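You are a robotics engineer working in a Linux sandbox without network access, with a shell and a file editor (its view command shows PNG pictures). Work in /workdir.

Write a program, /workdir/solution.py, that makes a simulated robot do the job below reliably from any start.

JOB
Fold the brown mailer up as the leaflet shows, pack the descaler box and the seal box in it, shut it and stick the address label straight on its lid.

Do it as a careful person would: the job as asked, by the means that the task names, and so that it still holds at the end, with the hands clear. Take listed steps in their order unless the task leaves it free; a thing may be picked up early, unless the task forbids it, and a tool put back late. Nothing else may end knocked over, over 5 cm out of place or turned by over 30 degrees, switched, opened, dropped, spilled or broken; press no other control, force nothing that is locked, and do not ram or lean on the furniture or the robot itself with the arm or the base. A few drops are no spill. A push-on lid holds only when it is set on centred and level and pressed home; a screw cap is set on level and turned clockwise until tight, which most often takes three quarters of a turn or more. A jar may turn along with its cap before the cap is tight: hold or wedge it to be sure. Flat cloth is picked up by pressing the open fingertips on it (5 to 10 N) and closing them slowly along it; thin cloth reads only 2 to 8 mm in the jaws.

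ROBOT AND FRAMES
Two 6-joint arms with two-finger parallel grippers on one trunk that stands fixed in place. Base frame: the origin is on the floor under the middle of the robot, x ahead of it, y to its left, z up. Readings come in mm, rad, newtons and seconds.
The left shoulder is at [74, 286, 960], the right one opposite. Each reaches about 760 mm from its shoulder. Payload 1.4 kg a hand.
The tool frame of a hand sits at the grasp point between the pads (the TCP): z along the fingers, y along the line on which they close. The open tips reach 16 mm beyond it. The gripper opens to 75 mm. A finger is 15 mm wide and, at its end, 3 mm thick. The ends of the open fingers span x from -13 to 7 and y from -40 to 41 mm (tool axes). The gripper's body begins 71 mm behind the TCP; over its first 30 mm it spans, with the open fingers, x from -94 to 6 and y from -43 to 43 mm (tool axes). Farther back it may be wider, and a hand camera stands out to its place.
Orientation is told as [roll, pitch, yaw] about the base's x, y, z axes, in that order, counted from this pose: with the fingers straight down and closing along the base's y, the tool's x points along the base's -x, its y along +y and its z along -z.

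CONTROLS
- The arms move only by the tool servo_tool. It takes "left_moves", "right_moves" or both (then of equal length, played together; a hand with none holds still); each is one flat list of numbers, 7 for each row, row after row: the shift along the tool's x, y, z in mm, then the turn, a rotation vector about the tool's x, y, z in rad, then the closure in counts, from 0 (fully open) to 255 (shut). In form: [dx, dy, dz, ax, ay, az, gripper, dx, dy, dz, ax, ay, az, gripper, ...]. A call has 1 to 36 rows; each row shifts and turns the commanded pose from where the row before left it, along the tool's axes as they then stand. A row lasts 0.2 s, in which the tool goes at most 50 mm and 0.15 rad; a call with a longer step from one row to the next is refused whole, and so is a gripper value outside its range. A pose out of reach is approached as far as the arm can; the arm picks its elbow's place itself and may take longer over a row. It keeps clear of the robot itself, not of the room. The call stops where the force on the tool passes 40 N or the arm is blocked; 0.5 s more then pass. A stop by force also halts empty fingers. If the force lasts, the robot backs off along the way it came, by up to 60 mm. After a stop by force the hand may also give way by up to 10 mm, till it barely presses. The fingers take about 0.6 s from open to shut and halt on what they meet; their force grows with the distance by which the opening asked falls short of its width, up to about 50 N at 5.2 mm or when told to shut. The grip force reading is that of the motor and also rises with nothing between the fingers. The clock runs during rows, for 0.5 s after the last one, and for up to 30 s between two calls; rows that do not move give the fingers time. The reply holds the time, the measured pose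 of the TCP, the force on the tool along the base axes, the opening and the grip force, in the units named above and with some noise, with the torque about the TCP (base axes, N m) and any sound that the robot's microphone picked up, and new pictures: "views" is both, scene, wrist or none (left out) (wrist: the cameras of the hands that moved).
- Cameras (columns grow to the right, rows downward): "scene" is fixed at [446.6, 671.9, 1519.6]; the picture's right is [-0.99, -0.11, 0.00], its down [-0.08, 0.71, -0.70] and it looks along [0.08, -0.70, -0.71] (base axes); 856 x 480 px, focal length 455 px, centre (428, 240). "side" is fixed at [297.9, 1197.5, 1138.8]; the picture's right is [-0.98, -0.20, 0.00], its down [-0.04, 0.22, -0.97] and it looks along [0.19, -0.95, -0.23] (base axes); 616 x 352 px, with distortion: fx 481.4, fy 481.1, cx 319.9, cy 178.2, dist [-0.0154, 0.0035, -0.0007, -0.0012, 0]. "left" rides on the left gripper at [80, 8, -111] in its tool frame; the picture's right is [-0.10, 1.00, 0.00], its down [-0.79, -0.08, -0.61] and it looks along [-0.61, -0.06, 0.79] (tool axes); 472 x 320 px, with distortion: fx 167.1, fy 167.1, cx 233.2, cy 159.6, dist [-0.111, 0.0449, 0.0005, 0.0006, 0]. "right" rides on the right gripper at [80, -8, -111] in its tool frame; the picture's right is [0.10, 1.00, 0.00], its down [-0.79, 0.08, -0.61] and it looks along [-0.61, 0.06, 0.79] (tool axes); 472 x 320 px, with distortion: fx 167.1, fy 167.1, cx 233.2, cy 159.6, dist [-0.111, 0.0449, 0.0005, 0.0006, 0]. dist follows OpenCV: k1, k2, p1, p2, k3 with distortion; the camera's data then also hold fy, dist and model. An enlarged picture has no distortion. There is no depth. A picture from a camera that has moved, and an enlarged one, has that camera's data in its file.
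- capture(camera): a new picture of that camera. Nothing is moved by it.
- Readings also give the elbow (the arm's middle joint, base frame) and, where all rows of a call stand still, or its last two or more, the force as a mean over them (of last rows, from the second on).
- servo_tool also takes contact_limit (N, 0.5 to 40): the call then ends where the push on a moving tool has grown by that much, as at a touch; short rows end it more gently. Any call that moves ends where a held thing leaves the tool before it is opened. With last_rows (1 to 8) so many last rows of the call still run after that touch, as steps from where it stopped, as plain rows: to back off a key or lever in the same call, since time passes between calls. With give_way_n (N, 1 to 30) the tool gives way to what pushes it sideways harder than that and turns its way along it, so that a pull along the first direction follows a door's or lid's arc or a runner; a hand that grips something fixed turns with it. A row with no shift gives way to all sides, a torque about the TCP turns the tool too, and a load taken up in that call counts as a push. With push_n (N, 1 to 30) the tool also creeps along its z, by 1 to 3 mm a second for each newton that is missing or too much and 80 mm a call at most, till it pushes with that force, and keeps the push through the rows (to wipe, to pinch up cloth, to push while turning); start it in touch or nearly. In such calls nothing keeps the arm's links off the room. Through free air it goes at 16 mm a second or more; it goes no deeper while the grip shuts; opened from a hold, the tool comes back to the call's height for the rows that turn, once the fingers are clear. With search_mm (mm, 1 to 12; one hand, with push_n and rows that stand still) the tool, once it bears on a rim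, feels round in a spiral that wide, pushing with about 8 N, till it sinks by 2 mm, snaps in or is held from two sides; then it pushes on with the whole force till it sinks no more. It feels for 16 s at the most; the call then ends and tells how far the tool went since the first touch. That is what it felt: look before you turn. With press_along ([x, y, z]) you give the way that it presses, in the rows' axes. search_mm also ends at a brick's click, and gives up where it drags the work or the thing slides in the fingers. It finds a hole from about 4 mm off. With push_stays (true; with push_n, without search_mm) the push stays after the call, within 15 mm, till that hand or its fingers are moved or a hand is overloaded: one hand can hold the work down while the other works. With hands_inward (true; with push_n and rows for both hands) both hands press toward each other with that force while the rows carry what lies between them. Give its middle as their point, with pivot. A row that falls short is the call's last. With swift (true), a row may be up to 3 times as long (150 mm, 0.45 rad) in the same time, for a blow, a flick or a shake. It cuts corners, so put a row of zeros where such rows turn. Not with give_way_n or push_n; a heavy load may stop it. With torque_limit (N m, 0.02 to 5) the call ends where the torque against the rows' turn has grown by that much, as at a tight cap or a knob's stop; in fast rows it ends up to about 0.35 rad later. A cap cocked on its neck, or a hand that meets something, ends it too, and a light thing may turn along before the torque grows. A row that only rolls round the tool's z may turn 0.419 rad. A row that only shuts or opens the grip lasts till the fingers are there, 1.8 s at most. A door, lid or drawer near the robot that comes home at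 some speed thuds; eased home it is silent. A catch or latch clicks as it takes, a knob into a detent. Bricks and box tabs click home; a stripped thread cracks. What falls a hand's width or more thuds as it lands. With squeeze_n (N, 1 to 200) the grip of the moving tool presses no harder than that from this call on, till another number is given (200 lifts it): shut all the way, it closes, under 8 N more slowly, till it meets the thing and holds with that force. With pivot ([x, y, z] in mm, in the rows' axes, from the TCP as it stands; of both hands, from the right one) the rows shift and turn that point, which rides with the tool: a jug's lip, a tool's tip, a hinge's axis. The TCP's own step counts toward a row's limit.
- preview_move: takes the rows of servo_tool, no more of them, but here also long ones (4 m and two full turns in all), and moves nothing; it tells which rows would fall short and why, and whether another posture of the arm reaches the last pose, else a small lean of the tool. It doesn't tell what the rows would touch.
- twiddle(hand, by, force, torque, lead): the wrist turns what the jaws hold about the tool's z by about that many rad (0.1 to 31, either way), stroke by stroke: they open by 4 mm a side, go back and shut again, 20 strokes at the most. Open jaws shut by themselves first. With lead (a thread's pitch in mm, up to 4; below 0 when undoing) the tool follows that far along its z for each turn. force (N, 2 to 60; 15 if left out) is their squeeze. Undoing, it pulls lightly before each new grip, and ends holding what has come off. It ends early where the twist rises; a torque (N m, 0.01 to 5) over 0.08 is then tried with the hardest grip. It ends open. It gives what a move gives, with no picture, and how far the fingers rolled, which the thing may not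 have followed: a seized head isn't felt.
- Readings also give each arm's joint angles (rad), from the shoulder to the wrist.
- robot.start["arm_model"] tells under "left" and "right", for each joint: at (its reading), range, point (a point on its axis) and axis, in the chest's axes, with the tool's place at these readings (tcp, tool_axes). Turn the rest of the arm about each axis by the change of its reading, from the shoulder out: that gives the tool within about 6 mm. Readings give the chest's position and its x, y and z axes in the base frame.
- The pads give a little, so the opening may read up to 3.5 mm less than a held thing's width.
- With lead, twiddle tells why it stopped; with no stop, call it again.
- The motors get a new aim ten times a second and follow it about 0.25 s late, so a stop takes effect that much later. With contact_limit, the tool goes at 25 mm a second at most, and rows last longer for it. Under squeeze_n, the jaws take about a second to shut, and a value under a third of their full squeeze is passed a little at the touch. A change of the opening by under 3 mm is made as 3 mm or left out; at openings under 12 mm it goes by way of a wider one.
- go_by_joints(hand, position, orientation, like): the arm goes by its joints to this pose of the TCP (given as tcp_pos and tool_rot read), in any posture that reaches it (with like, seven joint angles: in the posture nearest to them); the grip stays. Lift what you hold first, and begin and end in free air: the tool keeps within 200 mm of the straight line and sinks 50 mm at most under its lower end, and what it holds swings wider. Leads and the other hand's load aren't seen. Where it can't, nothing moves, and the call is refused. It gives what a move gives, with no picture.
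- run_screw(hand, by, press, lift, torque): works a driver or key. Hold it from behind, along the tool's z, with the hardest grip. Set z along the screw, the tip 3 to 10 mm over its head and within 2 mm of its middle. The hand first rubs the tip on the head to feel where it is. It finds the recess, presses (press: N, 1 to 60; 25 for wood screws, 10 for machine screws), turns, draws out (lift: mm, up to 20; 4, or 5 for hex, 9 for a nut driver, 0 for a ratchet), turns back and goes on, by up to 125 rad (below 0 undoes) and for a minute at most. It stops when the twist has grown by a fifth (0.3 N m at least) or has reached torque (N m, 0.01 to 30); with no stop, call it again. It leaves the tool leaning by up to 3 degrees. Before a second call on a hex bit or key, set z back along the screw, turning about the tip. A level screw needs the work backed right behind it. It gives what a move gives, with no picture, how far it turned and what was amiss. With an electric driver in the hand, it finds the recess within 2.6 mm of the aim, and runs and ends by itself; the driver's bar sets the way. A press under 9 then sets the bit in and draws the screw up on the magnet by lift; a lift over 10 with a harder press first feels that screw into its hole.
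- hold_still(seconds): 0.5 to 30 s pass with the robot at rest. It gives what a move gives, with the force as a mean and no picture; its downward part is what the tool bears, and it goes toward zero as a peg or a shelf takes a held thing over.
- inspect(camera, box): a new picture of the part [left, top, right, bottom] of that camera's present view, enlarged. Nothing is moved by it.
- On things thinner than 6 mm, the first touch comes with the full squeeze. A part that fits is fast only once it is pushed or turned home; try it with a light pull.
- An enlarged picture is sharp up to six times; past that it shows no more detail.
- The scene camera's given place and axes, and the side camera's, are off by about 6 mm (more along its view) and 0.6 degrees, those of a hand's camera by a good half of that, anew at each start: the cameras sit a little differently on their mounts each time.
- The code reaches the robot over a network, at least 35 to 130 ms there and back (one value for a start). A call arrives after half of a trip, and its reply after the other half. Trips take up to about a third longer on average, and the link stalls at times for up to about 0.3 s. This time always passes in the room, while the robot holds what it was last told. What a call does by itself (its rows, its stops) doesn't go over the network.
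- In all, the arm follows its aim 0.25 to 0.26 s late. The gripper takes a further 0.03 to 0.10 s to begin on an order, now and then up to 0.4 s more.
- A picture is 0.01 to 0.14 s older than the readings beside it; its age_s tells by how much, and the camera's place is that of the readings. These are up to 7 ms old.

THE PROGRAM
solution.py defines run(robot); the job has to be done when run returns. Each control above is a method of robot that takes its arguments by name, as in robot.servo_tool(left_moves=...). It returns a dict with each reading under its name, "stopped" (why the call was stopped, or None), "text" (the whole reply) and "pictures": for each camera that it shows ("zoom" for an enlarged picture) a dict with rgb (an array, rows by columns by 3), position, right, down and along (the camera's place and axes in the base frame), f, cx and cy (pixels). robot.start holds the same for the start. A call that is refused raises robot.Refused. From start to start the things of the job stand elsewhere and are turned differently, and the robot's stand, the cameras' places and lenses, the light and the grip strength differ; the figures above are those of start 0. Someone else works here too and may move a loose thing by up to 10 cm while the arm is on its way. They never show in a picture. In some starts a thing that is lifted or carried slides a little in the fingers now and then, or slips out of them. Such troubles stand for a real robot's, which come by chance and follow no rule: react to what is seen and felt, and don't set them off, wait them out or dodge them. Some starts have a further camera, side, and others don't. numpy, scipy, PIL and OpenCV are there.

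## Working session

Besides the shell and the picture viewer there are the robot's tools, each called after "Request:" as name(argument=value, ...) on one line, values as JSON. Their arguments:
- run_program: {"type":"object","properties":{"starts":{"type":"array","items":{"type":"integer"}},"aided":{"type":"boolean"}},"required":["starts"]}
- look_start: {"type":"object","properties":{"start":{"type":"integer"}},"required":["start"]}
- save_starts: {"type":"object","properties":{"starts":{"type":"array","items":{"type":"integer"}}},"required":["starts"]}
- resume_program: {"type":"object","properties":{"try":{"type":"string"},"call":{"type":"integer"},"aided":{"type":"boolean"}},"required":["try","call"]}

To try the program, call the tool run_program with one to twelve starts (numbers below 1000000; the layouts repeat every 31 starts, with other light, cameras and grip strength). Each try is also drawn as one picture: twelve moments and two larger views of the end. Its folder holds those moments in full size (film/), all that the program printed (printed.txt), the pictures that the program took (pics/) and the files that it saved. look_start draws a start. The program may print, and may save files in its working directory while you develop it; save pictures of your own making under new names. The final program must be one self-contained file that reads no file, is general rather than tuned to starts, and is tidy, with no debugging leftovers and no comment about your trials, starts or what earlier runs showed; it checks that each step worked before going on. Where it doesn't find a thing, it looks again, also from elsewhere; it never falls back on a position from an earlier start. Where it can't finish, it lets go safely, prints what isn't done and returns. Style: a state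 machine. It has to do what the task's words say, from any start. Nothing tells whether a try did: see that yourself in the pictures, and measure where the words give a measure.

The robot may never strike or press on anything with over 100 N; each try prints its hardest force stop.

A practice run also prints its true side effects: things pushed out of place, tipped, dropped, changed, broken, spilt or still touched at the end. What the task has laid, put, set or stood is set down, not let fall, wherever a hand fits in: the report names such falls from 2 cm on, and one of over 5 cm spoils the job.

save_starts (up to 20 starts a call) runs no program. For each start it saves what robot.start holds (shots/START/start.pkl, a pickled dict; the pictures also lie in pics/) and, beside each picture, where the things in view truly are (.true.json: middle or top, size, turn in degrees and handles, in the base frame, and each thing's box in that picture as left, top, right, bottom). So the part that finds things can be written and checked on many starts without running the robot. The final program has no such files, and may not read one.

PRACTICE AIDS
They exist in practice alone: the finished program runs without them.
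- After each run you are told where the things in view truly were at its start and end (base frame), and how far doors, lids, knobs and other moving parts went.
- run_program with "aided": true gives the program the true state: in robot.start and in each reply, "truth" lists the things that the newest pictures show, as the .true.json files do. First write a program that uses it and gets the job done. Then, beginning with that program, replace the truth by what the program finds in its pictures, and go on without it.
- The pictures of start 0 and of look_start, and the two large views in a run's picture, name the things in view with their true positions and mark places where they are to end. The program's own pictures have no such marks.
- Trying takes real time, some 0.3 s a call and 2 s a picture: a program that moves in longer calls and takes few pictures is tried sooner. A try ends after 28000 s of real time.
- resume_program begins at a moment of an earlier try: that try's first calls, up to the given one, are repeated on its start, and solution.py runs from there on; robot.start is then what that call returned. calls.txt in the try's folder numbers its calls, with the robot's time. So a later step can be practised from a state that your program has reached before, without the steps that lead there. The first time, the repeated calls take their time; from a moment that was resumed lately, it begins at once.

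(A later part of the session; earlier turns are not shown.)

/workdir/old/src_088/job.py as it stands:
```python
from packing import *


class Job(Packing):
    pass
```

```bash
cd /workdir; sed -n 1,300p src/folding.py
```

```text
from skills import *

# ---------------------------------------------------------------- folding and shutting the mailer

TURNING_SPOT, WALL_SPOT = Frame(395, 280, 0), Frame(410, 235, 10)
ROLLING_SPOT, LEFT_SIDE_SPOT = Frame(388, 250, -78), Frame(410, 225, -84)
HOLD_DOWN, EAR_IS_IN = 15.0, 25.0
PALM = vec(6, 0, -67)
EAR_KNOTS = (-36, 40, 100, 150)
EAR_STROKES = {  # where a right ear is touched; at each knot, the fingers' lean along u and v and where their flat side faces
    "back": ((141, 96), ((-54, 20, 276), (-47, 25, 268), (-46, 42, 233), (-54, 55, 214))),
    "front": ((136, -98), ((-46, 3, 249), (-46, 12, 249), (-46, 45, 249), (-62, 30, 249))),
}
ROLL = (  # the inner and the outer fingertip, and the force, each outward and upward
    ((180, 88), (207, 72), (0, 0)), ((150, 105), (187, 77), (-1, 0)), ((105, 120), (150, 73), (-1.5, 0)),
    ((63, 108), (116, 55), (-2, -1.5)), ((45, 85), (99, 40), (-2, -3)), ((42, 64), (99, 38), (-1, -2.5)),
    ((48, 40), (99, 30), (-1, -2)), ((54, 20), (99, 20), (-1, -2)), ((56, 8), (99, 9), (-1, -2)))
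ROLL_ANEW = (((125, 98), (162, 36), (0, 0)), ((100, 102), (135, 42), (-1, 0)), ((65, 100), (108, 42), (-2, -1))) + ROLL[4:]


class Folding(Skills):
    def __init__(self, robot):
        super().__init__(robot)
        self.clicks_before, self.fixtures = {}, []

    def find_blank(self):
        """Looks for the flat mailer with the scene camera, and failing that with a hand's."""
        self.park("left", "right")
        for side, spot in ((None, None), ("left", (430, 200)), ("right", (430, 0)), ("left", (400, 350))):
            view = self.lookout(side, vec(*spot, TABLE), 400) if side else self.eyes.scene_view()
            place, score = find_blank(view.camera)
            self.park("left", "right")
            if score > 0.45:
                self.mailer = Mailer(place)
                return
        raise Trouble("the flat mailer was not found")

    def slide_blank(self, target):
        self.pin("left", self.mailer.place(0, 0, CARD), tool_axes(-Z, -X), force=6)
        self.drag("left", target.origin)
        self.lift_off("left")

    def turn_blank(self, yaw, spot, way):
        """The right hand pins the middle of the floor and the left one pushes a spot of the blank's edge round it."""
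        hands, place = self.hands, self.mailer.place
        outward = unit((place.origin - SHOULDER["right"]) * [1, 1, 0])
        self.pin("right", place(0, 0, CARD), tool_axes(1.1 * outward - Z, np.cross(outward, Z)), force=6)

        def on_edge(frame, off=0.0, force=0.0):
            point, push = frame(spot - off * way), frame.axes @ way
            away = (point - SHOULDER["left"]) * [1, 1, 0]
            axes = tool_axes(unit(away) * np.clip((np.linalg.norm(away) - 380) / 350, 0, 1) - Z, -away)
            goal = touching(point, axes, -Z, force=3)
            return goal.shifted(-push * (push @ axes @ (touching(point, axes, push).at - goal.at)), force=goal.force + force * push)

        self.pin("left", on_edge(place, 10).point, on_edge(place, 10).axes, force=3)
        frames = [Frame(*place.origin[:2], angle) for angle in np.linspace(place.yaw, yaw, 2 + int(abs(yaw - place.yaw) / 8))]
        hands.move(speed=80, left=[on_edge(frame, force=3) for frame in frames])
        hands.settle("left", pressed=[Z], within=3)
        self.show("turned", "left", "right")
        self.lift_off("left")
        self.lift_off("right")
        self.mailer.place = frames[-1]

    def wall_pusher(self, panel, across, radius, lean, gap=0.0):
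        """The goals in which a fingertip pushes a wall over; its lean and its distance from the crease go by the angle."""
        def pushing(angle, force=0.0, off=0.0):
            spot = across, PANELS[panel][2][1] * (HALF_DEPTH + radius(angle))
            goal = self.pushing(panel, spot, self.mailer.place.axes @ lean(angle), angle, gap, off, -Z if gap else None)
            return goal.but(force=force * unit(goal.force)) if force else goal

        return pushing

    def crush(self, rest, **forces):
        """Presses a folded-over wall down till the left fingertip has sunk to a share of its height."""
        arm, heights = self.hands["left"], []
        for share in (0.55, 0.8, 0.95) + (1,) * 13:
            self.hands.press(dwell=2, **{**forces, "left": share * forces["left"]})
            heights.append(arm.point(arm.goal.at)[2] - TABLE - CARD)
            self.show(f"press {share} {self.mailer.place.local(arm.point(arm.goal.at)).round()}", *forces)
            if heights[-1] < rest * heights[0]:
                break

    def raise_back_wall(self):
        """Lifts the lid's edge, slips a finger under it up to the back wall, and presses that wall over toward the floor."""
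        hands, place = self.hands, self.mailer.place
        self.swing("left", Goal(place(0, FLAP_EDGE + 30, 110), place.axes @ leaning(0, -5, -U), OPEN))
        self.pin("right", place(0, 2, CARD), place.axes @ leaning(33, 28, -U), force=9)
        hands.move(right=hands["right"].goal.but(force=place.axes @ vec(0, 1.5, -11)))
        if self.mailer.point("flap", 0, FLAP_EDGE)[2] < TABLE + 25:
            self.scoop("left", "back", (0, FLAP_EDGE), place.axes @ leaning(0, -5, -U), 44, 4.5, curl=0.04)
            self.mailer.angles.update(lid=12)
            self.look({"flap": 10, "lid": 15, "back": 5})
        if self.mailer.point("flap", 0, FLAP_EDGE)[2] < TABLE + 9:
            raise Trouble("the lid was not lifted off the table")
        place = self.mailer.place

        def wedge(radius, degrees, askew, lean, force=(0, 0, 0)):
            along, up = polar(degrees)
            return Goal(place(0, HALF_DEPTH + radius * along, radius * up), place.axes @ about(Z, askew) @ leaning(0, -lean, -U), force=place.axes @ force)

        hands.move(left=[wedge(280, 30, 20, 20), wedge(265, 6, 25, 42), wedge(255, 2, 25, 45), wedge(205, 3, 22, 50),
                         wedge(185, 20, 18, 52), wedge(165, 48, 10, 55)])
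        hands.move(speed=100, left=[wedge(110, 38, 5, 58), wedge(82, 12, 0, 58)])
        hands.settle("left", within=2)
        hands.move(speed=60, left=[wedge(70, 3, 0, 58, (0, 0, -1)), wedge(50, 3, 0, 58, (0, -2, -1))])
        pushing = self.wall_pusher("back", 0, lambda angle: np.interp(angle, (100, 130), (52, 60)),
                                   lambda angle: leaning(0, -np.interp(angle, (110, 135, 150), (58, 46, 22)), -U))
        for angle, force in ((20, 4), (45, 4), (75, 4), (100, 5), (120, 7), (135, 9)):
            hands.track("left", [pushing(angle, force)])
            self.show(f"push {angle}", "left")
        hands.press(left=place.axes @ vec(0, -2.5, -9))
        self.lift_off("right", place.axes @ vec(-20, -130, 70))
        self.park("right")
        self.show("unpinned", "left")
        hands.move(left=hands["left"].goal.but(axes=pushing(150).axes))
        self.crush(0.47, left=place.axes @ vec(0, -7.5, -30))
        hands.move(speed=100, left=[pushing(150, 10), pushing(135, 3)] + [pushing(angle, off=2) for angle in (115, 90, 70)])
        self.lift_off("left", place.axes @ vec(0, 75, 0))
        self.mailer.angles.update({"back": 90, "lid": -10, "left back ear": -36, "right back ear": -36})
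        self.mailer.place = place.moved(*-25 * place.axes[:2, 1], 0)
        self.look({"back": 20, "lid": 15, "flap": 10}, 20)

    def wedge_front_wall(self):
        """The left hand tips the mailer by its lid, so that a right finger gets under the front wall."""
        hands, place = self.hands, self.mailer.place
        axes, flap = place.axes, self.mailer.poses()["flap"][0]
        grip = self.mailer.gripping("flap", (0, 268), 0.5 * U, 50)
        self.swing("left", grip.shifted(75 * flap[:, 1]))
        hands.settle("left", within=2)
        hands.move(left=grip)
        self.close_on("left", grip, squeeze=25)
        shift = vec(0, 295 - place.origin[1], 0)
        self.mailer.place = place = place.moved(*shift[:2], 0)
        down = grip.shifted(shift, gap=0)
        hands.move(speed=80, left=[grip.shifted(10 * Z, gap=0), down.turned(place(-120, 0, 0), about(axes[:, 1], -10)).shifted(6 * Z)])
        hands.settle("left", within=3)
        self.show("lifted", "left")

        def wedge(v):
            return touching(place(-24, v, 1), axes @ leaning(8, 58, -U), -Z, OPEN)

        self.swing("right", wedge(-145).shifted(70 * Z))
        hands.move(right=wedge(-142).shifted(2 * Z))
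        hands.settle("right", within=2)
        hands.move(speed=60, right=wedge(-108).but(force=axes @ vec(0, 1, -1)))
        self.show("under", "right")
        hands.move(speed=60, left=down)
        hands["left"].holding = False
        hands.move(dwell=3, left=down.but(gap=50))
        hands.move(left=down.shifted(70 * flap[:, 1], gap=50))
        self.look({"front": 10, "back": 5, "lid": 5}, 15)

    def raise_front_wall(self):
        """With the floor pinned, the right finger lifts the front wall; both hands then press it over."""
        hands, place = self.hands, self.mailer.place
        self.pin("left", place(28, 13, CARD), place.axes @ leaning(0, 4, -U), force=18, above=150)
        self.show("pinned", "left", "right")

        lifting = self.wall_pusher("front", -24, lambda angle: np.interp(angle, (45, 85), (55, 51)),
                                   lambda angle: leaning(np.interp(angle, (40, 120), (0, 32)), 58, -U), OPEN)
        for angle in (25, 42, 58, 72, 87, 102):
            hands.move(speed=60, right=lifting(angle, 3.4 + angle / 60))
            hands["right"].correct([Z] if angle < 70 else (), gain=0.6)
            self.show(f"lift {angle}", "right")
        pushing = self.wall_pusher("front", -24, lambda angle: 53,
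                                   lambda angle: leaning(np.interp(angle, (40, 120), (8, 32)), np.interp(angle, (70, 130), (58, 45)), -U))
        back = -45 * pushing(50).axes[:, 2]
        hands["right"].trim = np.zeros(6)
        hands.move(right=[lifting(75, 2), lifting(50, off=3), lifting(50, off=3).shifted(back)])
        hands.move(dwell=2, right=pushing(50, off=3).shifted(back))
        hands.move(right=pushing(50, off=6))
        hands.settle("right", within=2)
        self.show("again", "right")
        for angle, force in ((70, 2), (90, 4), (110, 5.5), (130, 6.5), (140, 9)):
            hands.track("right", [pushing(angle, force)])
            self.show(f"push {angle}", "right")
        hands.press(right=place.axes @ vec(0, 2, -9))
        self.lift_off("left", 60 * Z)
        pressing = self.wall_pusher("front", 52, lambda angle: 57, lambda angle: leaning(0, 0, -U))
        hands.move(left=pressing(137, off=10))
        hands.settle("left", within=1.5)
        hands.move(speed=60, left=pressing(139).but(force=-5 * Z))
        self.crush(0.62, left=place.axes @ vec(0, 5, -25), right=place.axes @ vec(0, 2, -9))
        hands.move(speed=100, left=[pressing(150, 6), pressing(135, off=10)], right=[pushing(150), pushing(136).but(force=place.axes @ vec(0, 1, -5))])
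        hands.move(left=pressing(135, off=10).shifted(120 * Z + 30 * place.axes[:, 1]))
        hands.move(speed=80, right=[pushing(angle, off=2) for angle in (130, 110, 90, 75)])
        self.lift_off("right", place.axes @ vec(-20, -30, 90))
        self.mailer.angles.update({"front": 88, "left front ear": -28, "right front ear": -28})
        self.mailer.place = place.moved(*20 * place.axes[:2, 1], 0)
        self.look({"front": 25, "back": 10, "lid": 10}, 15)
        self.lift_off("left", 30 * Z)

    def close_on(self, side, goal, least=1.2, squeeze=40):
        self.hands.move(dwell=5, options={"squeeze_n": squeeze}, **{side: goal.but(gap=0)})
        if self.hands[side].gap < least:
            raise Trouble(f"the {side} hand closed on nothing")
        self.hands[side].holding = True

    def take_over(self, side, grip, way, least, spot):
        """A hand comes down along a wall and closes on it; the hand that held the mailer till then lets go."""
        self.swing(side, grip.shifted(1.6 * way))
        self.hands.move(speed=100, **{side: grip.shifted(way)})
        self.hands.settle(side, within=1.5)
        self.hands.move(speed=80, **{side: grip})
        self.hands.settle(side, within=1.5)
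        self.close_on(side, grip, least)
        self.release()
        self.note_hold(side, spot)

    def hold_front(self, across, skew):
        """The left hand takes the front wall, unless it holds the mailer already, and sets that wall upright."""
        if self.held and self.held[0] == "left":
            return
        mailer, spot = self.mailer, vec(across, -HALF_DEPTH, 0)
        grip = mailer.gripping("front", (across, -103), skew * U, 36)
        self.take_over("left", grip, -50 * mailer.poses()["front"][0][:, 1], 1.2, spot)
        turn = about(mailer.place.axes[:, 0], mailer.angles["front"] - 90)
        self.hands.move(speed=60, left=grip.turned(mailer.point("front", *spot[:2]), turn, gap=0))
        mailer.angles["front"] = 90
        self.note_hold("left", spot)

    def hold_side(self, side):
        """A hand takes the rolled wall on its side, unless it holds the mailer already."""
        if not (self.held and self.held[0] == side):
            place, spot = self.mailer.place, SIGN[side] * 95 * U
            self.take_over(side, Goal(place(spot + vec(0, -10, 25)), place.axes @ leaning(0, 36, -V), 34), 55 * Z, 6, spot)

    def carry(self, target, press=HOLD_DOWN, helped=False):
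        """The hand that holds the mailer sets it in a place, unless it lies there, and presses it on the table; the other may go along."""
        hands, place, side = self.hands, self.mailer.place, self.held[0]
        goals = {side: hands[side].goal.but(force=(0, 0, 0))}
        if helped:
            goals[OTHER[side]] = hands[OTHER[side]].goal
        shift, turn = target.origin - place.origin, target.yaw - place.yaw
        if self.lies_at(target, 20) and abs(turn) < 5:
            return hands.move(speed=60, **{side: goals[side].but(force=-press * Z)})
        places = [place.moved(*shift[:2] * t, turn * t).raised(5) for t in np.linspace(0, 1, 2 + int(abs(turn) / 15))]
        self.mailer.place = target
        hands.move(speed=100, turn=30, **{hand: [goal.carried(place, there) for there in places] for hand, goal in goals.items()})
        hands.settle(side, within=1.5)
        goals[side] = goals[side].but(force=-press * Z)
        hands.move(speed=40, **{hand: goal.carried(place, target) for hand, goal in goals.items()})
        self.show("set down", side)

    def fold_ears(self, side):
        self.look({"back": 5, "lid": 5, f"{side} back ear": 8, f"{side} front ear": 8})
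        for wall in ("back", "front"):
            if self.mailer.angles[f"{side} {wall} ear"] < EAR_IS_IN:
                self.fold_ear(side, wall)

    def ears_are_in(self, side):
        """An ear that still stands out shows against the table; one that is in hardly shows at all."""
        ears = f"{side} back ear", f"{side} front ear"
        self.look({"back": 8, "lid": 4, **dict.fromkeys(ears, 45)})
        folded = [ear for ear in ears if self.mailer.angles[ear] > EAR_IS_IN]
        self.mailer.angles.update(dict.fromkeys(folded, 83))
        return len(folded) == 2

    def fold_ear(self, side, wall, most=150):
        """Sweeps an ear round with the closed fingertips, so far that it springs back to about square."""
        hands, s, ear = self.hands, SIGN[side], f"{side} {wall} ear"
        (u, v), leans = EAR_STROKES[wall]

        def pushing(angle, off=0.0):
            along_u, along_v, facing = (np.interp(angle, EAR_KNOTS, values) for values in zip(*leans))
            axes = self.mailer.place.axes @ leaning(s * along_u, along_v, vec(*polar(facing), 0) * [s, 1, 1])
            return self.pushing(ear, (s * u, v - (angle - 60) / 20 * (wall == "back")), axes, angle, off=off)

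        self.follow()
        start = self.mailer.angles[ear]
        ready = pushing(start, 14)
        self.swing(side, ready.shifted(-70 * ready.axes[:, 2] + 15 * Z))
        hands.move(speed=100, **{side: ready.shifted(-35 * ready.axes[:, 2])})
        hands.settle(side, within=2)
        hands.move(speed=100, **{side: ready})
        self.show("ready", side)
        for angles in np.array_split(np.linspace(start, most, 14), 5):
            self.follow()
            hands.move(speed=70, **{side: [pushing(angle) for angle in angles]})
            hands[side].correct(gain=0.5)
            self.show(f"ear {angles[-1]:.0f}", side)
        hands.settle(side, within=1.5, tries=2)
        self.show("most", side)
        hands.move(speed=80, **{side: [pushing(angle, 2) for angle in (most - 15, 105, 85)]})
        self.lift_off(side, -70 * hands[side].goal.axes[:, 2])
        self.mailer.angles[ear] = 0.54 * most

    def raise_side(self, side, target=None):
        """Scoops up a side's inner wall, grips it, and draws the outer wall up by it while the mailer slides to the target."""
        hands, holder, s = self.hands, OTHER[side], SIGN[side]
        self.follow()
        down, place, skew, inner = hands[holder].goal, self.mailer.place, 0.65 * V, f"{side} inner"

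        def folded(outer, rolled):
            return self.mailer.folded({f"{side} outer": outer, f"{side} rim": rolled / 2, inner: rolled / 2})

        outward, axes = s * place.axes[:, 0], folded(8, 54).gripping(inner, (0, 0), skew).axes

        def on_edge(angle, gap, off=0.0):
```

```bash
cd /workdir; sed -n 300,570p src/folding.py
```

```text
        def on_edge(angle, gap, off=0.0):
            along, up = polar(angle)
            force = min(1.6, angle / 15) * (along * Z - up * outward) - 1.5 * along * (along * outward + up * Z)
            return Goal(place(s * (164 + (66 + off) * along), -8, 14 - 4 * up + 66 * up), axes, gap,
                        vec(0, np.sign(axes[:, 1] @ outward) * gap / 2, 6), 0 * Z if off else force)

        self.swing(side, on_edge(0, 60, 14).shifted(60 * Z))
        rolled = self.mailer.angles[f"{holder} outer"] > 45
        lifted = place.raised(8, vec(-s * (HALF_WIDTH if rolled else SIDE_EDGE), 0, 0), about(V, -(2.2 if rolled else 1.5) * s))
        hands.move(speed=80, **{side: on_edge(0, 60, 14), holder: down.carried(place, lifted, force=Z)})
        hands.settle(side, within=2)
        self.show("beside", side, holder)
        hands.move(speed=40, **{side: on_edge(0, 60, -5)})
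        hands[side].correct([Z], gain=0.5)
        hands.move(speed=40, **{side: [on_edge(4, 60, -5), on_edge(14, 60)]})
        self.show("on edge", side, holder)
        hands.move(speed=60, **{side: on_edge(30, 60), holder: down})
        for angle, gap in ((30, 60), (45, 50), (60, 40), (68, 30)):
            hands.track(side, [on_edge(angle, gap)])
            self.show(f"scooped {angle}", side, holder)

        def pulling(outer, rolled, gap=0.0, force=0.0):
            state = folded(outer, rolled)
            return state.gripping(inner, (214 * s, -8), skew, gap).but(force=force * state.poses()[f"{side} outer"][0][:, 2])

        self.follow()
        hands.track(side, [pulling(5, 57, 26)])
        hands.settle(side, within=2)
        self.show("round", side)
        self.close_on(side, pulling(5, 57))
        self.show("gripped", side)
        hands[side].trim = np.zeros(6)
        hands.move(speed=60, **{side: [pulling(20, 48, force=1.5), pulling(35, 38, force=2)]})
        self.show("pulled", side, holder)
        if target:
            self.carry(target, helped=True)
            self.show("carried", side, holder)
        for outer, rolled in ((55, 25), (75, 12), (88, 2), (96, -4)):
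            self.follow()
            hands.move(speed=60, **{side: pulling(outer, rolled, force=1.5 + outer / 60)})
            turn = folded(outer, rolled).poses()[f"{side} outer"][0]
            hands[side].correct([turn[:, 0], turn[:, 1]], gain=0.6)
            self.show(f"outer {outer}", side, holder)
        hands[side].trim = np.zeros(6)
        hands.move(speed=80, **{side: [pulling(75, 12, force=1), pulling(55, 25)]})
        hands[side].holding = False
        hands.move(dwell=2, **{side: pulling(55, 25, 40)})
        hands.move(**{side: pulling(55, 25, 40).shifted(50 * Z)})
        self.mailer = folded(45, 20)
        self.look({f"{side} outer": 20, f"{side} rim": 10, "back": 5})

    def stand_back_wall(self, side):
        """Turns the back wall quite upright by its folded ear, which would else hold the side's rim up."""
        hands, place = self.hands, self.mailer.place
        grip = Goal(place(SIGN[side] * 99, 35, 45), place.axes @ leaning(0, 43, -V), 36)
        self.swing(side, grip.shifted(60 * Z))
        hands.move(**{side: grip.shifted(30 * Z)})
        hands.settle(side, within=2)
        hands.move(speed=80, **{side: grip})
        hands.settle(side, within=2, tries=2)
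        self.close_on(side, grip, -np.inf, 30)
        self.show("ear", side)
        drawn = grip.turned(place(0, HALF_DEPTH, 0), about(place.axes[:, 0], np.clip(96 - self.mailer.angles["back"], 7, 17)))
        hands.move(speed=40, dwell=2, **{side: drawn.shifted(-3 * SIGN[side] * place.axes[:, 0], gap=0, force=place.axes @ vec(0, -1.5, -1.5))})
        self.show("stood", side)
        self.let_go(side, 30, 70 * Z)
        self.mailer.angles["back"] = 90

    def straddling(self, side, inner, outer, force=(0, 0)):
        """The goal with the fingers across a side wall; each tip, and the force, is given outward and upward."""
        s, place = SIGN[side], self.mailer.place
        span = np.subtract(outer, inner)
        along, lean = (np.interp(inner[1], (8, 60), values) for values in ((11, 4), (36, 33)))
        axes = place.axes @ about(V, s * np.degrees(np.arctan2(-span[1], span[0]))) @ leaning(0, lean, -V)
        gap = np.linalg.norm(span)
        at = TIP - Y * gap / 2 * np.sign(axes[:, 1] @ place.axes[:, 0] * s)
        return Goal(place(s * inner[0], along, inner[1]), axes, gap, at, place.axes @ vec(s * force[0], 0, force[1]))

    def roll_side(self, side):
        """One finger holds the outer wall up while the other rolls the inner wall over and down, and then draws it home."""
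        hands, outward = self.hands, SIGN[side] * self.mailer.place.axes[:, 0]
        self.clicks_before.setdefault(side, hands.heard.count("click"))
        if self.mailer.angles[f"{side} rim"] + self.mailer.angles[f"{side} inner"] < 60:
            if self.mailer.angles["back"] < 88 or side == "right":
                self.stand_back_wall(side)
            start, path = self.straddling(side, (205, 80), (232, 67)), ROLL
        else:
            start, path = self.straddling(side, (150, 96), (185, 34)), ROLL_ANEW
        self.swing(side, start.shifted(60 * Z))
        hands.move(**{side: start})
        hands.settle(side, within=2)
        for inner, outer, force in path:
            hands.track(side, [self.straddling(side, inner, outer, force)], pressed=[outward] if outer[0] < 100 else ())
            self.show(f"roll {inner}", side)
        self.mailer.angles.update({f"{side} outer": 60, f"{side} rim": 55, f"{side} inner": 65})
        hands.settle(side, pressed=[outward], within=1.5, tries=2)
        self.show("low", side)
        for inner in (65, 74, 82):
            hands.move(speed=40, dwell=1, options={"squeeze_n": 30}, **{side: self.straddling(side, (inner, 8), (99, 8 + (99 - inner) / 20), (-1, -1))})
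            self.show(f"close {inner}", side)
        self.seat_tabs(side)
        self.mailer.angles.update({f"{side} {part}": 90 for part in ("outer", "rim", "inner", "front ear", "back ear")})
        self.look({"lid": 5, f"{side} outer": 20})
        if self.mailer.angles[f"{side} outer"] < 75:
            raise Trouble(f"the {side} wall has sprung open")
        self.mailer.angles[f"{side} outer"] = 90

    def seat_tabs(self, side):
        """A pinch at the wall's foot brings the tabs over their slots; they sink when it opens and the palm presses the rim."""
        hands, arm, s, place = self.hands, self.hands[side], SIGN[side], self.mailer.place
        pinch = self.straddling(side, (94, 8), (95, 8)).but(gap=0)
        hands.move(speed=60, dwell=4, options={"squeeze_n": 35}, **{side: pinch})
        self.mailer.place = place = place.moved(*(place.local(arm.point())[0] - s * 95.3) * place.axes[:2, 0], 0)
        self.note_hold(*self.held[:2])
        self.show(f"pinched {place.local(arm.point()).round()}", side, OTHER[side])
        arm.trim = np.zeros(6)
        hands.move(dwell=2, **{side: pinch.but(point=arm.point(pinch.at), gap=16)})
        palm = Goal(place(s * 95.3, -40, WALL + 5), place.axes @ leaning(0, 46, -V), 16, PALM)
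        hands.move(speed=60, **{side: palm})
        for force in (7, 12, 16, 18, 18):
            hands.move(speed=80, dwell=2, **{side: palm.but(force=-force * Z)})
            self.show(f"palm {force} {place.local(arm.point()).round()}", side)
            if hands.heard.count("click") >= self.clicks_before[side] + 2:
                self.lift_off(side, 6 * Z)
                return self.let_go(side, 30, 60 * Z)
            hands.move(dwell=5, **{side: palm.but(force=-force * Z, gap=0)})
            self.show("shut", side)
        raise Trouble(f"the {side} tabs did not click")

    def crease(self, side, holding, states, rest):
        """Takes a free panel between the fingers, bends it through the states, and lets it go where it rests."""
        hands, grip = self.hands, holding(self.mailer, 0.0).but(gap=40, force=(0, 0, 0))
        self.swing(side, grip.shifted(-75 * grip.axes[:, 2]))
        hands.move(**{side: grip.shifted(-40 * grip.axes[:, 2])})
        hands.settle(side, within=2)
        hands.move(speed=80, **{side: grip})
        hands.settle(side, within=2, tries=2)
        self.close_on(side, grip)
        self.show("gripped", side)
        for share, state in enumerate(states, 1):
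            hands.track(side, [holding(self.mailer.folded(state), share / len(states))])
            self.show(f"bend {list(state.values())}", side, OTHER[side])
        hands[side].trim = np.zeros(6)
        half = {name: (rest[name] + states[-1][name]) / 2 for name in rest}
        hands.move(speed=80, **{side: [holding(self.mailer.folded(state), share).but(force=(0, 0, 0)) for state, share in ((half, 0.8), (rest, 0.6))]})
        self.mailer.angles.update(rest)
        self.let_go(side, 34, -70 * hands[side].goal.axes[:, 2])

    def fold_wing(self, side):
        wing = f"{side} wing"
        self.look({"lid": 8, wing: 5})
        if self.mailer.angles[wing] < 38:
            self.crease_wing(side)
        self.pinch_wing(side)
        self.look({"lid": 8, wing: 20})

    def crease_wing(self, side):
        s, wing = SIGN[side], f"{side} wing"

        def holding(state, share):
            return state.gripping(wing, (s * 131, 207), -0.7 * V, flat_side=-V)

        self.follow()
        self.crease(side, holding, [{wing: angle} for angle in (30, 60, 88, 110)], {wing: 55})

    def pinch_wing(self, side, most=168.0):
        """One finger sweeps a creased wing over while the other goes behind the lid; closing folds it nearly flat."""
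        hands, s, wing, radius = self.hands, SIGN[side], f"{side} wing", 42
        start = self.mailer.angles[wing]

        def pinching(angle, off=0.0):
            lid = self.mailer.poses()["lid"][0]
            gap = radius * polar(max(angle, 90))[1] + np.interp(angle, (105, 145, most), (16, 3, 0))
            goal = self.pushing(wing, (s * (WING_HINGE + radius), 207), lid @ tool_axes(-s * U - 0.58 * V, s * U), angle, gap, off, lid[:, 2])
            return goal.but(force=np.interp(angle, (start, 110, 125, most), (0, 1.2, 1.2, 0.4)) * np.linalg.norm(goal.force) * -s * lid[:, 0])

        self.follow()
        ready = pinching(start, 14)
        self.swing(side, ready.shifted(-70 * ready.axes[:, 2]))
        hands.move(**{side: ready.shifted(-30 * ready.axes[:, 2])})
        hands.settle(side, within=2)
        hands.move(speed=80, **{side: [ready, pinching(start)]})
        for angle in (start + 14, start + 28, 98, 112, 126, 140, 154):
            self.follow()
            hands.track(side, [pinching(angle)])
            self.show(f"sweep {angle:.0f}", side, OTHER[side])
        self.follow()
        hands.move(dwell=3, **{side: pinching(most)})
        self.show(f"pinched {hands[side].gap}", side, OTHER[side])
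        hands[side].trim = np.zeros(6)
        clear = pinching(most).held_at(np.zeros(3)).shifted(26 * self.mailer.poses()["lid"][0][:, 2], gap=OPEN, force=(0, 0, 0))
        hands.move(speed=80, **{side: [pinching(145), pinching(125), clear]})
        hands.move(**{side: clear.shifted(-110 * clear.axes[:, 2])})
        self.mailer.angles[wing] = 0.54 * most

    def lean_lid(self):
        """The underside of the fingers bears on the lid's top edge and draws it forward, so that the wings enter."""
        hands, place = self.hands, self.mailer.place

        def bearing(angle, off=0.0):
            state, axes = self.mailer.folded({"lid": angle}), place.axes @ leaning(0, max(48, angle), -V)
            lid = state.poses()["lid"][0]
            return Goal(state.point("lid", 0, FLAP_HINGE + 1.5, 0) - off * axes[:, 0], axes, 40, vec(7, 0, -2),
                        0 * Z if off else 1.3 * lid[:, 2] - 2.5 * lid[:, 1])

        start = self.mailer.angles["lid"]
        self.swing("left", bearing(start, 50))
        hands.move(left=bearing(start, 12))
        hands.settle("left", within=2)
        for angles in np.array_split(np.linspace(start, 56, 12), 4):
            hands.move(speed=60, left=[bearing(angle) for angle in angles])
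            self.show(f"lean {angles[-1]:.0f}", "left")
        hands.move(speed=80, left=[bearing(45).but(force=(0, 0, 0)), bearing(30, 5), bearing(25, 50)])
        self.mailer.angles["lid"] = 30
        self.park("left")
        self.look({"lid": 15, "flap": 15})

    def tuck_lid(self):
        """With the right hand behind the box, one left finger folds the flap in while the other leads the lid down."""
        hands, place = self.hands, self.mailer.place
        stops = [touching(place(70, HALF_DEPTH + 13 + lean / 5, 0), place.axes @ leaning(steep, lean, -V), -Z)
                 for lean in (0, 4, 8, 12, 16) for steep in (-42, -35, -49)]
        stop = max(stops, key=lambda stop: min(8, self.room("right", [stop, stop.shifted(70 * unit(Z - stop.axes[:, 2]))], self.fixtures)))
        self.pin("right", stop.point, stop.axes, force=9, above=70)
        self.show("backstop", "right")

        def straddling(lid, flap, lean, slack=0.0, back=0.0, down=0.0, off=0.0):
            state, axes = self.mailer.folded({"lid": lid, "flap": flap}), place.axes @ about(U, lean) @ leaning(18, 0, -U)
            backward = np.sign(axes[:, 1] @ place.axes[:, 1])
            spot, inward = state.point("flap", 34, FLAP_HINGE + 45, -off), state.poses()["lid"][0][:, 2]
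            gap = min(OPEN, slack + backward * (state.point("lid", 0, FLAP_HINGE, 0) - spot) @ inward / (axes[:, 1] @ inward))
            return Goal(spot, axes, gap, TIP + vec(7, -backward * gap / 2, 0), place.axes @ vec(0, back, -down))

        def pressing(lid, lean, gap, force):
            state, axes = self.mailer.folded({"lid": lid}), place.axes @ about(U, lean) @ leaning(18, 0, -U)
            return Goal(state.point("lid", 34, FLAP_HINGE - 42, 0), axes, gap, TIP + vec(7, gap / 2 * np.sign(axes[:, 1] @ place.axes[:, 1]), 0), -force * Z)

        lid, flap = self.mailer.angles["lid"], self.mailer.angles["flap"]
        ready = straddling(lid, flap, 8, OPEN, off=8)
        self.swing("left", ready.shifted(40 * Z))
        hands.move(left=ready)
        hands.settle("left", within=2)
        for state in ((lid + 9, flap + 10, 4, OPEN, 0.3, 0.7), (42, 78, 0, 20, 1.3, 1.6), (46, 92, 3, 10, 2.2, 2), (48, 106, 10, 5, 2.8, 2), (50, 118, 18, 3, 3, 1.8),
                      (58, 118, 26, 2, 2.4, 1.8), (66, 116, 33, 2, 2, 1.8)):
            hands.track("left", [straddling(*state)], speed=40)
            self.show(f"tuck {state[0]:.0f} {state[1]:.0f}", "left", "right")
        for state in ((69, 15, 52, 2), (72, 10, OPEN, 2), (82, 10, OPEN, 2.5), (90, 10, OPEN, 3), (90, 10, OPEN, 6), (90, 10, OPEN, 10)):
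            hands.move(speed=40, dwell=1, left=pressing(*state))
            self.show(f"pressed {state}", "left")
        self.lift_off("left", 110 * Z)
        self.lift_off("right")
        self.mailer.angles.update(lid=90, flap=90)
        self.park("left", "right")
        self.look({"lid": 25}, 12)
        if self.mailer.angles["lid"] < 82:
            self.mailer.angles["flap"] = 60
            self.look({"lid": 15, "flap": 25})

    def crease_flap(self, side):
        def holding(state, share):
            goal = state.gripping("flap", (0, 288), -SIGN[side] * np.tan(np.radians(62 - 10 * share)) * U)
            return goal.but(force=-2 * state.poses()["lid"][0][:, 2])

        self.look({"lid": 8, "flap": 5})
        states = [{"lid": lid, "flap": flap} for lid, flap in ((-18, 35), (-32, 70), (-40, 96), (-44, 116))]
        self.crease(side, holding, states, {"lid": -15, "flap": 55})
        self.look({"lid": 10, "flap": 20})
```

```bash
cd /workdir; cat src/packing.py; cat src/job.py
```

```text
from folding import *

# ---------------------------------------------------------------- the cartons and the label
# The label's own axes: y from the end that juts out of its feeder to the other end.

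DESCALER = Block("descaler box", (90, 50, 20), Camera.blue)
SEALS = Block("seal box", (75, 46, 18), Camera.yellow)
LABEL = Block("address label", (60, 90, 0), Camera.white)
BOARD_TOP, FEEDER_TOP = TABLE + 12, TABLE + 87
FEEDER_OUTLINE = ((56, -19), (56, 93), (-56, 93), (-56, -19))
SEARCH_SPOTS = ((480, -220), (580, -330), (600, -130), (350, -330), (350, -130), (430, 40))
PACKING_LEAN, PACKING_SQUEEZE = 38, 12
TIP_CORNER = vec(7, 0, 16)


class Packing(Folding):
    def find(self, thing, height, stand=None):
        """Looks for a carton or the label from above, from one place after another, and measures it from close by."""
        for spot in SEARCH_SPOTS:
            score, guess = thing.search(self.lookout("right", vec(*spot, height), 370), spot + vec(-1, 1)[:, None] * (280, 230), height, stand)
            self.note(f"{thing.name} from {spot}: {score:.2f} {guess.place.origin.round()} {guess.place.yaw:.0f}")
            camera = None
            for _ in range(2 * (score > 0.55)):
                view = self.lookout("right", guess.place.origin, 250, camera and camera.position)
                camera, near = view.camera, guess.place.origin[:2] + vec(-1, 1)[:, None] * 110
                score, close = thing.search(view, near, height, stand)
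                close, share, _ = fit_thing([view], close, {"height": 2}, 10)
                self.note(f"   close {score:.2f} {share:.2f}", close, view)
                if score > 0.6 and share > 0.7:
                    return close, camera
        raise Trouble(f"the {thing.name} was not found")

    def find_label(self):
        """The label on its feeder; notes where the feeder and the board under it stand."""
        label, camera = self.find(LABEL, FEEDER_TOP, FEEDER_OUTLINE)
        barcode = np.mgrid[-18:19:2, -33:-18:2, :1].reshape(3, -1).T
        label = label.at(min((label.place, label.place.moved(0, 0, 180)), key=lambda place: sample(camera.image.min(2), camera.project(place(barcode))).mean()))
        self.fixtures = [Block("feeder", (120, 118, 75), place=label.place.within(0, 38)),
                         Block("board", (160, 340, 12), place=label.place.within(0, -68, BOARD_TOP - FEEDER_TOP))]
        return label

    def grasping(self, carton, way, gap, rise=0.0):
        """The goal with the fingers astride a carton; the way tells toward which end they lean, and how far they roll."""
        end, lean, roll = way
        place = carton.place.within(0, 0, -carton.size[2], end)
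        return Goal(place(2, 0, 2 + rise), place.axes @ about(X, roll) @ leaning(lean, 0, -X), gap, TIP_CORNER)

    def best_grasp(self, carton, blocks):
        """The room that the best way of taking a carton leaves, and that way."""
        def merit(way):
            room = self.room("right", [self.grasping(carton, way, carton.size[1] + 20, rise) for rise in (0, 25, 55, 110)], blocks)
            return min(room, 12) - abs(way[1] - PACKING_LEAN) / 4 - abs(way[2]) / 5, way

        return max(merit((end, lean, roll)) for end in (0, 180) for lean in (32, 38, 44) for roll in (0, -6, 6, -11, 11))

    def shove(self, carton, blocks):
        """Two fingertips on a carton's top turn and slide it to where it can be taken."""
        hands, place = self.hands, carton.place
        shifts = [vec(0, 0, 0)] + [size * vec(*polar(bearing), 0) for size in (20, 40) for bearing in range(0, 360, 45)]
        moves = sorted(((shift, turn) for shift in shifts for turn in range(-90, 91, 15)), key=lambda move: np.linalg.norm(move[0]) + abs(move[1]) / 1.5)
        for shift, turn in moves[1:]:
            places = [place.moved(*shift[:2] * t, turn * t) for t in np.linspace(0, 1, 5)]
            rims = np.vstack([np.c_[line, np.zeros(len(line))] for there in places for line in carton.at(there).lines(5)[:4]])
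            if min(block.gaps(rims).min() for block in blocks) < 5 or self.best_grasp(carton.at(places[-1]), blocks)[0] < 6:
                continue
            ways = [[Goal(there.origin, there.axes @ about(Z, across) @ leaning(lean, 0, -X), gap, TIP + vec(7 * np.sign(lean), 0, 0)) for there in places]
                    for across, gap in ((0, 26), (90, 48), (180, 26), (270, 48)) for lean in (-15, 0, 15, 30, 45)]
            room, path = max(((self.room("right", path + [path[0].shifted(90 * Z), path[-1].shifted(90 * Z)], blocks), path) for path in ways), key=lambda pair: pair[0])
            if room > 4:
                self.note(f"shove {shift.round()} {turn} room {room:.0f}")
                self.swing("right", path[0].shifted(90 * Z))
                hands.move(speed=100, right=path[0].shifted(8 * Z))
                hands.settle("right", within=2)
                hands.move(speed=50, right=[goal.but(force=-4 * Z) for goal in path])
                hands.settle("right", pressed=[Z], within=3)
                self.lift_off("right", 90 * Z)
                return carton.at(places[-1])
        raise Trouble(f"the {carton.name} lies out of reach")

    def pick(self, carton, way):
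        """Takes a carton, after a last look, and lifts it."""
        hands, gap = self.hands, carton.size[1] + 20
        self.swing("right", self.grasping(carton, way, gap, 110))
        hands.move(right=self.grasping(carton, way, gap, 45))
        hands.settle("right", within=2)
        view = self.eyes.hand_view("right")
        seen, share, _ = fit_thing([view], carton, {"height": 2}, 4)
        self.note(f"   before {share:.2f}", seen, view)
        if share < 0.5 or np.linalg.norm(seen.place.origin - carton.place.origin) > 12:
            hands.move(right=self.grasping(carton, way, gap, 110))
            raise Trouble(f"the {carton.name} is no longer where it was seen")
        goal = self.grasping(seen, way, gap)
        hands.move(speed=100, right=goal.shifted(22 * Z))
        hands.settle("right", within=1.5)
        hands.move(speed=60, right=goal)
        hands.settle("right", within=1.5, tries=2)
        self.show("astride", "right")
        self.close_on("right", goal, carton.size[1] - 6, PACKING_SQUEEZE)
        self.show("closed", "right")
        grip = Goal(*hands["right"].pose(), 0, np.zeros(3)).held_at(TIP_CORNER)
        ends = seen.place(np.outer((-1, 0, 1), X) * (seen.size[0] / 2 - 18) - 4 * Z)
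        hands["right"].load = np.c_[(ends - grip.position) @ grip.axes, np.full(3, 24)]
        hands.move(speed=100, right=goal.shifted(110 * Z, gap=0))
        return seen

    def put(self, carton, way, across):
        """Sets the carton that is in hand down on the mailer's floor, near the back wall."""
        hands, place = self.hands, self.mailer.place
        way = 0, way[1], 0
        there = carton.at(place.within(across, 4, CARD + carton.size[2], 90))
        goal, back = self.grasping(there, way, 0), place.axes[:, 1]
        self.swing("right", goal.shifted(110 * Z - 60 * back))
        hands.move(speed=100, right=[goal.shifted(85 * Z - 25 * back), goal.shifted(74 * Z - 4 * back)])
        hands.settle("right", within=1.5)
        self.show("over", "right")
        hands.move(speed=60, right=goal.shifted(28 * Z))
        hands.settle("right", within=1.5, tries=2)
        hands.move(speed=40, dwell=1, right=goal.but(force=-3 * Z))
        self.show("down", "right")
        high, gap = hands["right"].point(TIP_CORNER)[2] - goal.point[2], hands["right"].gap
        if high > 10 or gap < carton.size[1] - 6:
            hands.move(speed=80, right=[goal.shifted(80 * Z), goal.shifted(110 * Z - 60 * back)])
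            raise Trouble(f"the {carton.name} did not come down on the mailer's floor")
        hands["right"].holding, hands["right"].load = False, Arm.load
        goal = goal.but(gap=carton.size[1] + 7)
        hands.move(dwell=2, right=goal)
        hands.move(speed=100, right=[goal.shifted(30 * Z), goal.shifted(75 * Z - 25 * back), goal.shifted(110 * Z - 70 * back)])

    def pack(self, carton, across):
        """Takes a carton from where it lies, bringing it within reach first if need be, and puts it in the mailer."""
        for _ in range(3):
            carton = self.cartons[carton.name] = self.find(carton, BOARD_TOP + carton.size[2])[0]
            blocks = self.fixtures + [self.label] + [other for other in self.cartons.values() if other is not carton]
            room, way = self.best_grasp(carton, blocks)
            self.note(f"grasp {room:.0f} {way}")
            if room > 0:
                self.put(self.pick(carton, way), way, across)
                return self.cartons.pop(carton.name)
            self.shove(carton, blocks)
        raise Trouble(f"the {carton.name} could not be brought within reach")

    def holding_label(self, place, way, gap=0.0, along=-28.0, rise=0.0):
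        """The goal with the label's free end between the pads. The way tells how far that end is bent up and twisted,
        how far askew the fingers point, and where their flat side faces."""
        bend, twist, askew, flat = way
        forward, aside = polar(askew)
        axes = about(Y, np.sign(askew) * twist) @ about(X, -bend) @ tool_axes(vec(aside, forward, 0), flat * vec(-forward, aside, 0))
        return Goal(place(-8 * aside, along, rise), place.axes @ axes, gap, TIP + 7 * np.sign(flat * askew) * X)

    def peeling(self, place, way):
        """The goals by which the open fingers come to the label, and those by which they then peel it off."""
        grip = self.holding_label(place, way, 30 + way[1] / 2)
        back = -30 * grip.axes[:, 2]
        return ([grip.shifted(1.3 * back + 80 * Z), grip.shifted(1.3 * back), grip],
                [self.holding_label(place, way, 0, along, rise) for along, rise in ((-26, 12), (-20, 28), (-8, 50), (2, 80), (2, 110))])

    def laying(self, place, way):
        """The goals by which the label's far end is laid on the lid, and those by which the fingers then leave it."""
        rise = 0.45 * way[0] + 0.2 * way[1]
        goals = [self.holding_label(place, way, 0, along, rise + more) for along, more in ((-8, 75), (-8, 38), (-15, 12), (-19, 0))]
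        opened = goals[-1].shifted(4 * Z, gap=12 + way[1] / 4)
        away = -45 * opened.axes[:, 2]
        return goals, [opened, opened.shifted(away), opened.shifted(away + 50 * Z)]

    def label_spot(self, turn):
        return self.mailer.place.within(12, 1, WALL + CARD / 2, turn)

    def plan_label(self, label):
        """Which hand takes the label in which way, and in which way and turn it lays it."""
        box, plans = [Block("mailer", (200, 126, WALL + CARD), place=self.mailer.place.within(0, 0, WALL + CARD))], []
        for side in SIGN:
            for askew, flat in ((askew, flat) for askew in range(-90, 91, 10) for flat in (-1, 1) if flat * askew >= -30):
                twists = (0, 12, 24, 36) if abs(askew) > 30 else (0,)
                taken = max((min(12, self.room(side, sum(self.peeling(label.place, way), []), self.fixtures)) - abs(way[0] - 20) / 8 - way[1] / 6, way)
                            for way in ((bend, twist, askew, flat) for bend in (5, 20, 35, 50) for twist in twists))
                if taken[0] > -20:
                    laid = max((min(12, self.room(side, sum(self.laying(self.label_spot(turn), way), []), box + self.fixtures)) - abs(way[0] - 30) / 8 - way[1] / 6, way, turn)
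                               for way in ((bend, twist, askew, flat) for bend in (22, 30, 40, 50) for twist in twists) for turn in (0, 180))
                    plans.append((min(taken[0], laid[0]) + (taken[0] + laid[0]) / 10 - abs(askew) / 60, side, taken[1], *laid[1:]))
        return max(plans, default=(-np.inf,))

    def peel(self, side, label, way):
        hands, (coming, leaving) = self.hands, self.peeling(label.place, way)
        self.swing(side, coming[0])
        hands.move(speed=100, **{side: coming[1]})
        hands.settle(side, within=1.5)
        hands.move(speed=50, **{side: coming[2]})
        hands.settle(side, within=1.2)
        self.show("astride", side)
        self.snap(centre=label.place.origin, half=70)
        self.close_on(side, coming[2], -np.inf, 30)
        self.snap(centre=label.place.origin, half=70)
        hands.move(speed=50, **{side: leaving})
        self.snap(centre=label.place.origin + 100 * Z, half=70)
        straight = self.holding_label(label.place, (0, 0, *way[2:]))
        hands[side].load = np.c_[(label.place(np.outer((-15, 5, 20), Y)) - straight.position) @ straight.axes, np.full(3, 32)]

    def stick(self, side, way, turn):
        """The label's far end is laid on the lid and pinned by the other hand; the fingers then slide off its glue."""
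        hands, other, spot = self.hands, OTHER[side], self.label_spot(turn)
        coming, leaving = self.laying(spot, way)
        self.swing(side, coming[0])
        hands.move(speed=80, **{side: coming[1]})
        hands.settle(side, within=1.5)
        self.snap(centre=spot.origin, half=80)
        hands.track(side, coming[2:], speed=30)
        self.show("laid", side)
        self.snap(centre=spot.origin, half=80)
        hands[side].holding, hands[side].load = False, Arm.load
        things = np.vstack([hands[side].spheres(hands[side].joints_for(goal), goal.gap) for goal in leaving[:2]])

        def merit(lean, axes):
            goal = touching(spot(0, 33, 0), axes, -Z)
            return min(25, self.room(other, [goal, goal.shifted(90 * unit(Z - axes[:, 2]))], self.fixtures, things)) - lean / 10, axes

        _, axes = max((merit(lean, about(Z, bearing) @ leaning(lean, 0, vec(*polar(facing), 0)))
                       for lean in (0, 15, 30, 45) for bearing in range(0, 360, 30) for facing in (0, 90, 180, 270)), key=lambda pair: pair[0])
        self.pin(other, spot(0, 33, 0), axes, force=6)
        self.show("pinned", side, other)
        self.snap(centre=spot.origin, half=80)
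        hands.move(dwell=3, **{side: leaving[0]})
        hands.move(speed=30, **{side: leaving[1]})
        self.snap(centre=spot.origin, half=80)
        hands.move(**{side: leaving[2]})
        self.park(side)
        self.lift_off(other)
        self.park(other)

    def dab(self, place):
        """Presses the label on, from its pinned end to the other, with both fingertips."""
        hands, axes = self.hands, place.axes @ leaning(0, 0, Y * np.sign(-place.axes[0, 1]))
        self.swing("left", Goal(place(0, 38, 70), axes, 28))
        hands.move(left=Goal(place(0, 38, 12), axes, 28))
        hands.settle("left", within=1.5)
        for along in np.linspace(38, -38, 8):
            goal = Goal(place(0, along, 0), axes, 28)
            hands.move(speed=80, left=[goal.shifted(11 * Z), goal.shifted(3 * Z)])
            hands.move(speed=50, dwell=2, left=goal.but(force=-9 * Z))
            self.show(f"dab {along:.0f}", "left")
            hands.move(speed=80, left=goal.shifted(12 * Z))
        hands.move(left=goal.shifted(80 * Z))
        self.park("left")
from packing import *

# ---------------------------------------------------------------- the state machine

MOST_VISITS, MOST_TROUBLES = 10, 4


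class Job(Packing):
    """Each state looks at how things stand, does its step if that is still to do, and names the state that follows.
    After trouble the hands let go, the mailer is looked over, and the same state is entered anew."""

    def work(self):
        state, troubled, visits, troubles = self.fetching, False, Counter(), Counter()
        while state and visits[state] < MOST_VISITS and troubles[state] < MOST_TROUBLES:
            visits[state] += 1
            try:
                if troubled:
                    self.recover()
                self.mark(state.__name__)
                state, troubled = state(), False
            except (Trouble, ValueError, self.hands.robot.Refused) as trouble:
                print(f"Trouble in {state.__name__.replace('_', ' ')}: {trouble}")
                self.note_trouble()
                troubles[state] += 1
                troubled = True
        if state:
            print(f"Not done: {state.__name__.replace('_', ' ')}, and the steps after it")
        self.leave()

    def recover(self):
        self.clear_hands()
        if not self.at_work:
            self.find_blank()
        for share in (1, 0.3) * bool(self.calibrated):
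            self.look(dict.fromkeys(self.at_work, 40 * share), 30 * share, least=0.25 * (share < 1))
            if share == 1:
                self.lookout("left", self.mailer.place(0, 0, 30), 340)

    def leave(self):
        for step in (self.clear_hands, self.put_back):
            try:
                step()
            except (Trouble, self.hands.robot.Refused) as trouble:
                print(f"Not done: taking the hands clear ({trouble})")

    def fetching(self):
        self.find_blank()
        if self.lies_at(TURNING_SPOT, 30):
            return self.calibrating
        self.slide_blank(TURNING_SPOT)
        return self.fetching

    def calibrating(self):
        if not self.lies_at(TURNING_SPOT, 45):
            return self.fetching
        self.calibrate()
        return self.placing

    def placing(self):
        self.at_work, yaw = (), self.mailer.place.yaw
        if abs(yaw - WALL_SPOT.yaw) < 9:
            if self.lies_at(WALL_SPOT, 35):
                return self.raising_back
            self.park("right")
            self.slide_blank(WALL_SPOT)
        elif not self.lies_at(TURNING_SPOT, 60):
            self.park("right")
            self.slide_blank(TURNING_SPOT)
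        elif yaw < -60:
            self.turn_blank(-48, vec(-205, 57, 0), -V)
        else:
            s = np.sign(WALL_SPOT.yaw - yaw)
            self.turn_blank(WALL_SPOT.yaw, vec(s * 83, 265, 0), -s * U)
        self.look(drift=20)
        return self.placing

    def raising_back(self):
        self.at_work, angles = ("back", "lid", "flap"), self.mailer.angles
        if angles["back"] > 80:
            return self.raising_front
        if not self.lies_at(WALL_SPOT, 45):
            self.slide_blank(WALL_SPOT)
            self.look(drift=20)
        self.raise_back_wall()
        return self.raising_back

    def raising_front(self):
        self.at_work = "front", "back", "lid"
        if self.mailer.angles["front"] > 68:
            self.park("right")
            return self.folding_right_ears
        self.wedge_front_wall()
        self.raise_front_wall()
        return self.raising_front

    def folding_right_ears(self):
        self.at_work = "front", "back", "right back ear", "right front ear"
        self.hold_front(-62, 0.43)
        self.carry(Frame(385, 285, -86))
        self.fold_ears("right")
        return self.raising_right_side

    def raising_right_side(self):
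        self.at_work = "right outer", "right rim", "right inner"
        if self.mailer.angles["right outer"] > 32:
            return self.rolling_right_side
        self.hold_front(-62, 0.43)
        self.carry(Frame(400, 335, -86))
        if not self.ears_are_in("right"):
            return self.folding_right_ears
        self.raise_side("right", ROLLING_SPOT)
        return self.raising_right_side

    def rolling_right_side(self):
        self.hold_front(-62, 0.43)
        self.carry(ROLLING_SPOT)
        self.roll_side("right")
        return self.folding_left_ears

    def folding_left_ears(self):
        self.at_work = "lid", "left back ear", "left front ear"
        self.hold_side("right")
        self.carry(LEFT_SIDE_SPOT)
        self.fold_ears("left")
        return self.raising_left_side

    def raising_left_side(self):
        self.at_work = "left outer", "left rim", "left inner"
        if self.mailer.angles["left outer"] > 32:
            return self.rolling_left_side
        self.hold_side("right")
        self.carry(LEFT_SIDE_SPOT)
        if not self.ears_are_in("left"):
            return self.folding_left_ears
        self.raise_side("left")
        return self.raising_left_side

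    def rolling_left_side(self):
        self.hold_side("right")
        self.carry(LEFT_SIDE_SPOT)
        self.roll_side("left")
        return self.placing_for_packing

    def placing_for_packing(self):
        self.at_work = ("lid",)
        self.hold_side("left")
        self.park("right")
        self.carry(Frame(430, 172, -55), 2)
        self.clear_hands()
        self.look({"lid": 8})
        return self.surveying

    def surveying(self):
        self.find_label()
        self.find_carton(SEALS)
        return self.packing_descaler

    def packing_descaler(self):
        return self.packing_seals if self.pack(DESCALER, -31) else self.packing_descaler

    def packing_seals(self):
        return self.placing_for_wings if self.pack(SEALS, 33) else self.packing_seals

    def placing_for_wings(self):
        self.park("right")
        self.look({"lid": 8})
        self.hold_side("left")
        self.carry(Frame(415, 225, -56), 2)
        return self.folding_left_wing

    def folding_left_wing(self):
        self.at_work = "lid", "left wing"
        if self.mailer.angles["left wing"] > 72:
            return self.folding_right_wing
        self.hold_side("right")
        self.carry(self.mailer.place, 10)
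        self.fold_wing("left")
        return self.folding_left_wing

    def folding_right_wing(self):
        self.at_work = "lid", "right wing"
        if self.mailer.angles["right wing"] > 72:
            return self.folding_flap
        self.hold_front(-48, 1.15)
        self.park("right")
        self.carry(Frame(402, 165, -88))
        self.fold_wing("right")
        return self.folding_right_wing

    def folding_flap(self):
        self.at_work = "lid", "flap"
        if self.mailer.angles["flap"] > 40:
            return self.placing_for_lid
        self.hold_front(-48, 1.15)
        self.carry(Frame(385, 160, -90))
        self.crease_flap("right")
        return self.folding_flap

    def placing_for_lid(self):
        self.park("right")
        self.hold_front(-48, 1.15)
        self.carry(Frame(380, 202, -84), 2)
        self.release()
        self.look({"lid": 10, "flap": 15})
        return self.shutting

    def shutting(self):
        if self.mailer.angles["lid"] > 82:
            return self.peeling_label
        if self.mailer.angles["lid"] < 20:
            self.lean_lid()
        else:
            self.tuck_lid()
        return self.shutting

    def peeling_label(self):
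        self.at_work = ("lid",)
        self.find_label()
        self.park("left", "right")
        self.peel()
        return self.sticking_label

    def sticking_label(self):
        if self.label_is_on_feeder():
            return self.peeling_label
        if self.hands[self.label_plan[0]].loaded:
            self.stick()
        return self.pressing_label

    def pressing_label(self):
        self.dab(self.label_on_lid())
        self.label_on_lid()
        self.park("left", "right")
        self.look({"lid": 15})
        if self.mailer.angles["lid"] < 80:
            print("Not done: the lid has come open again")


def run(robot):
    Job(robot).work()
```

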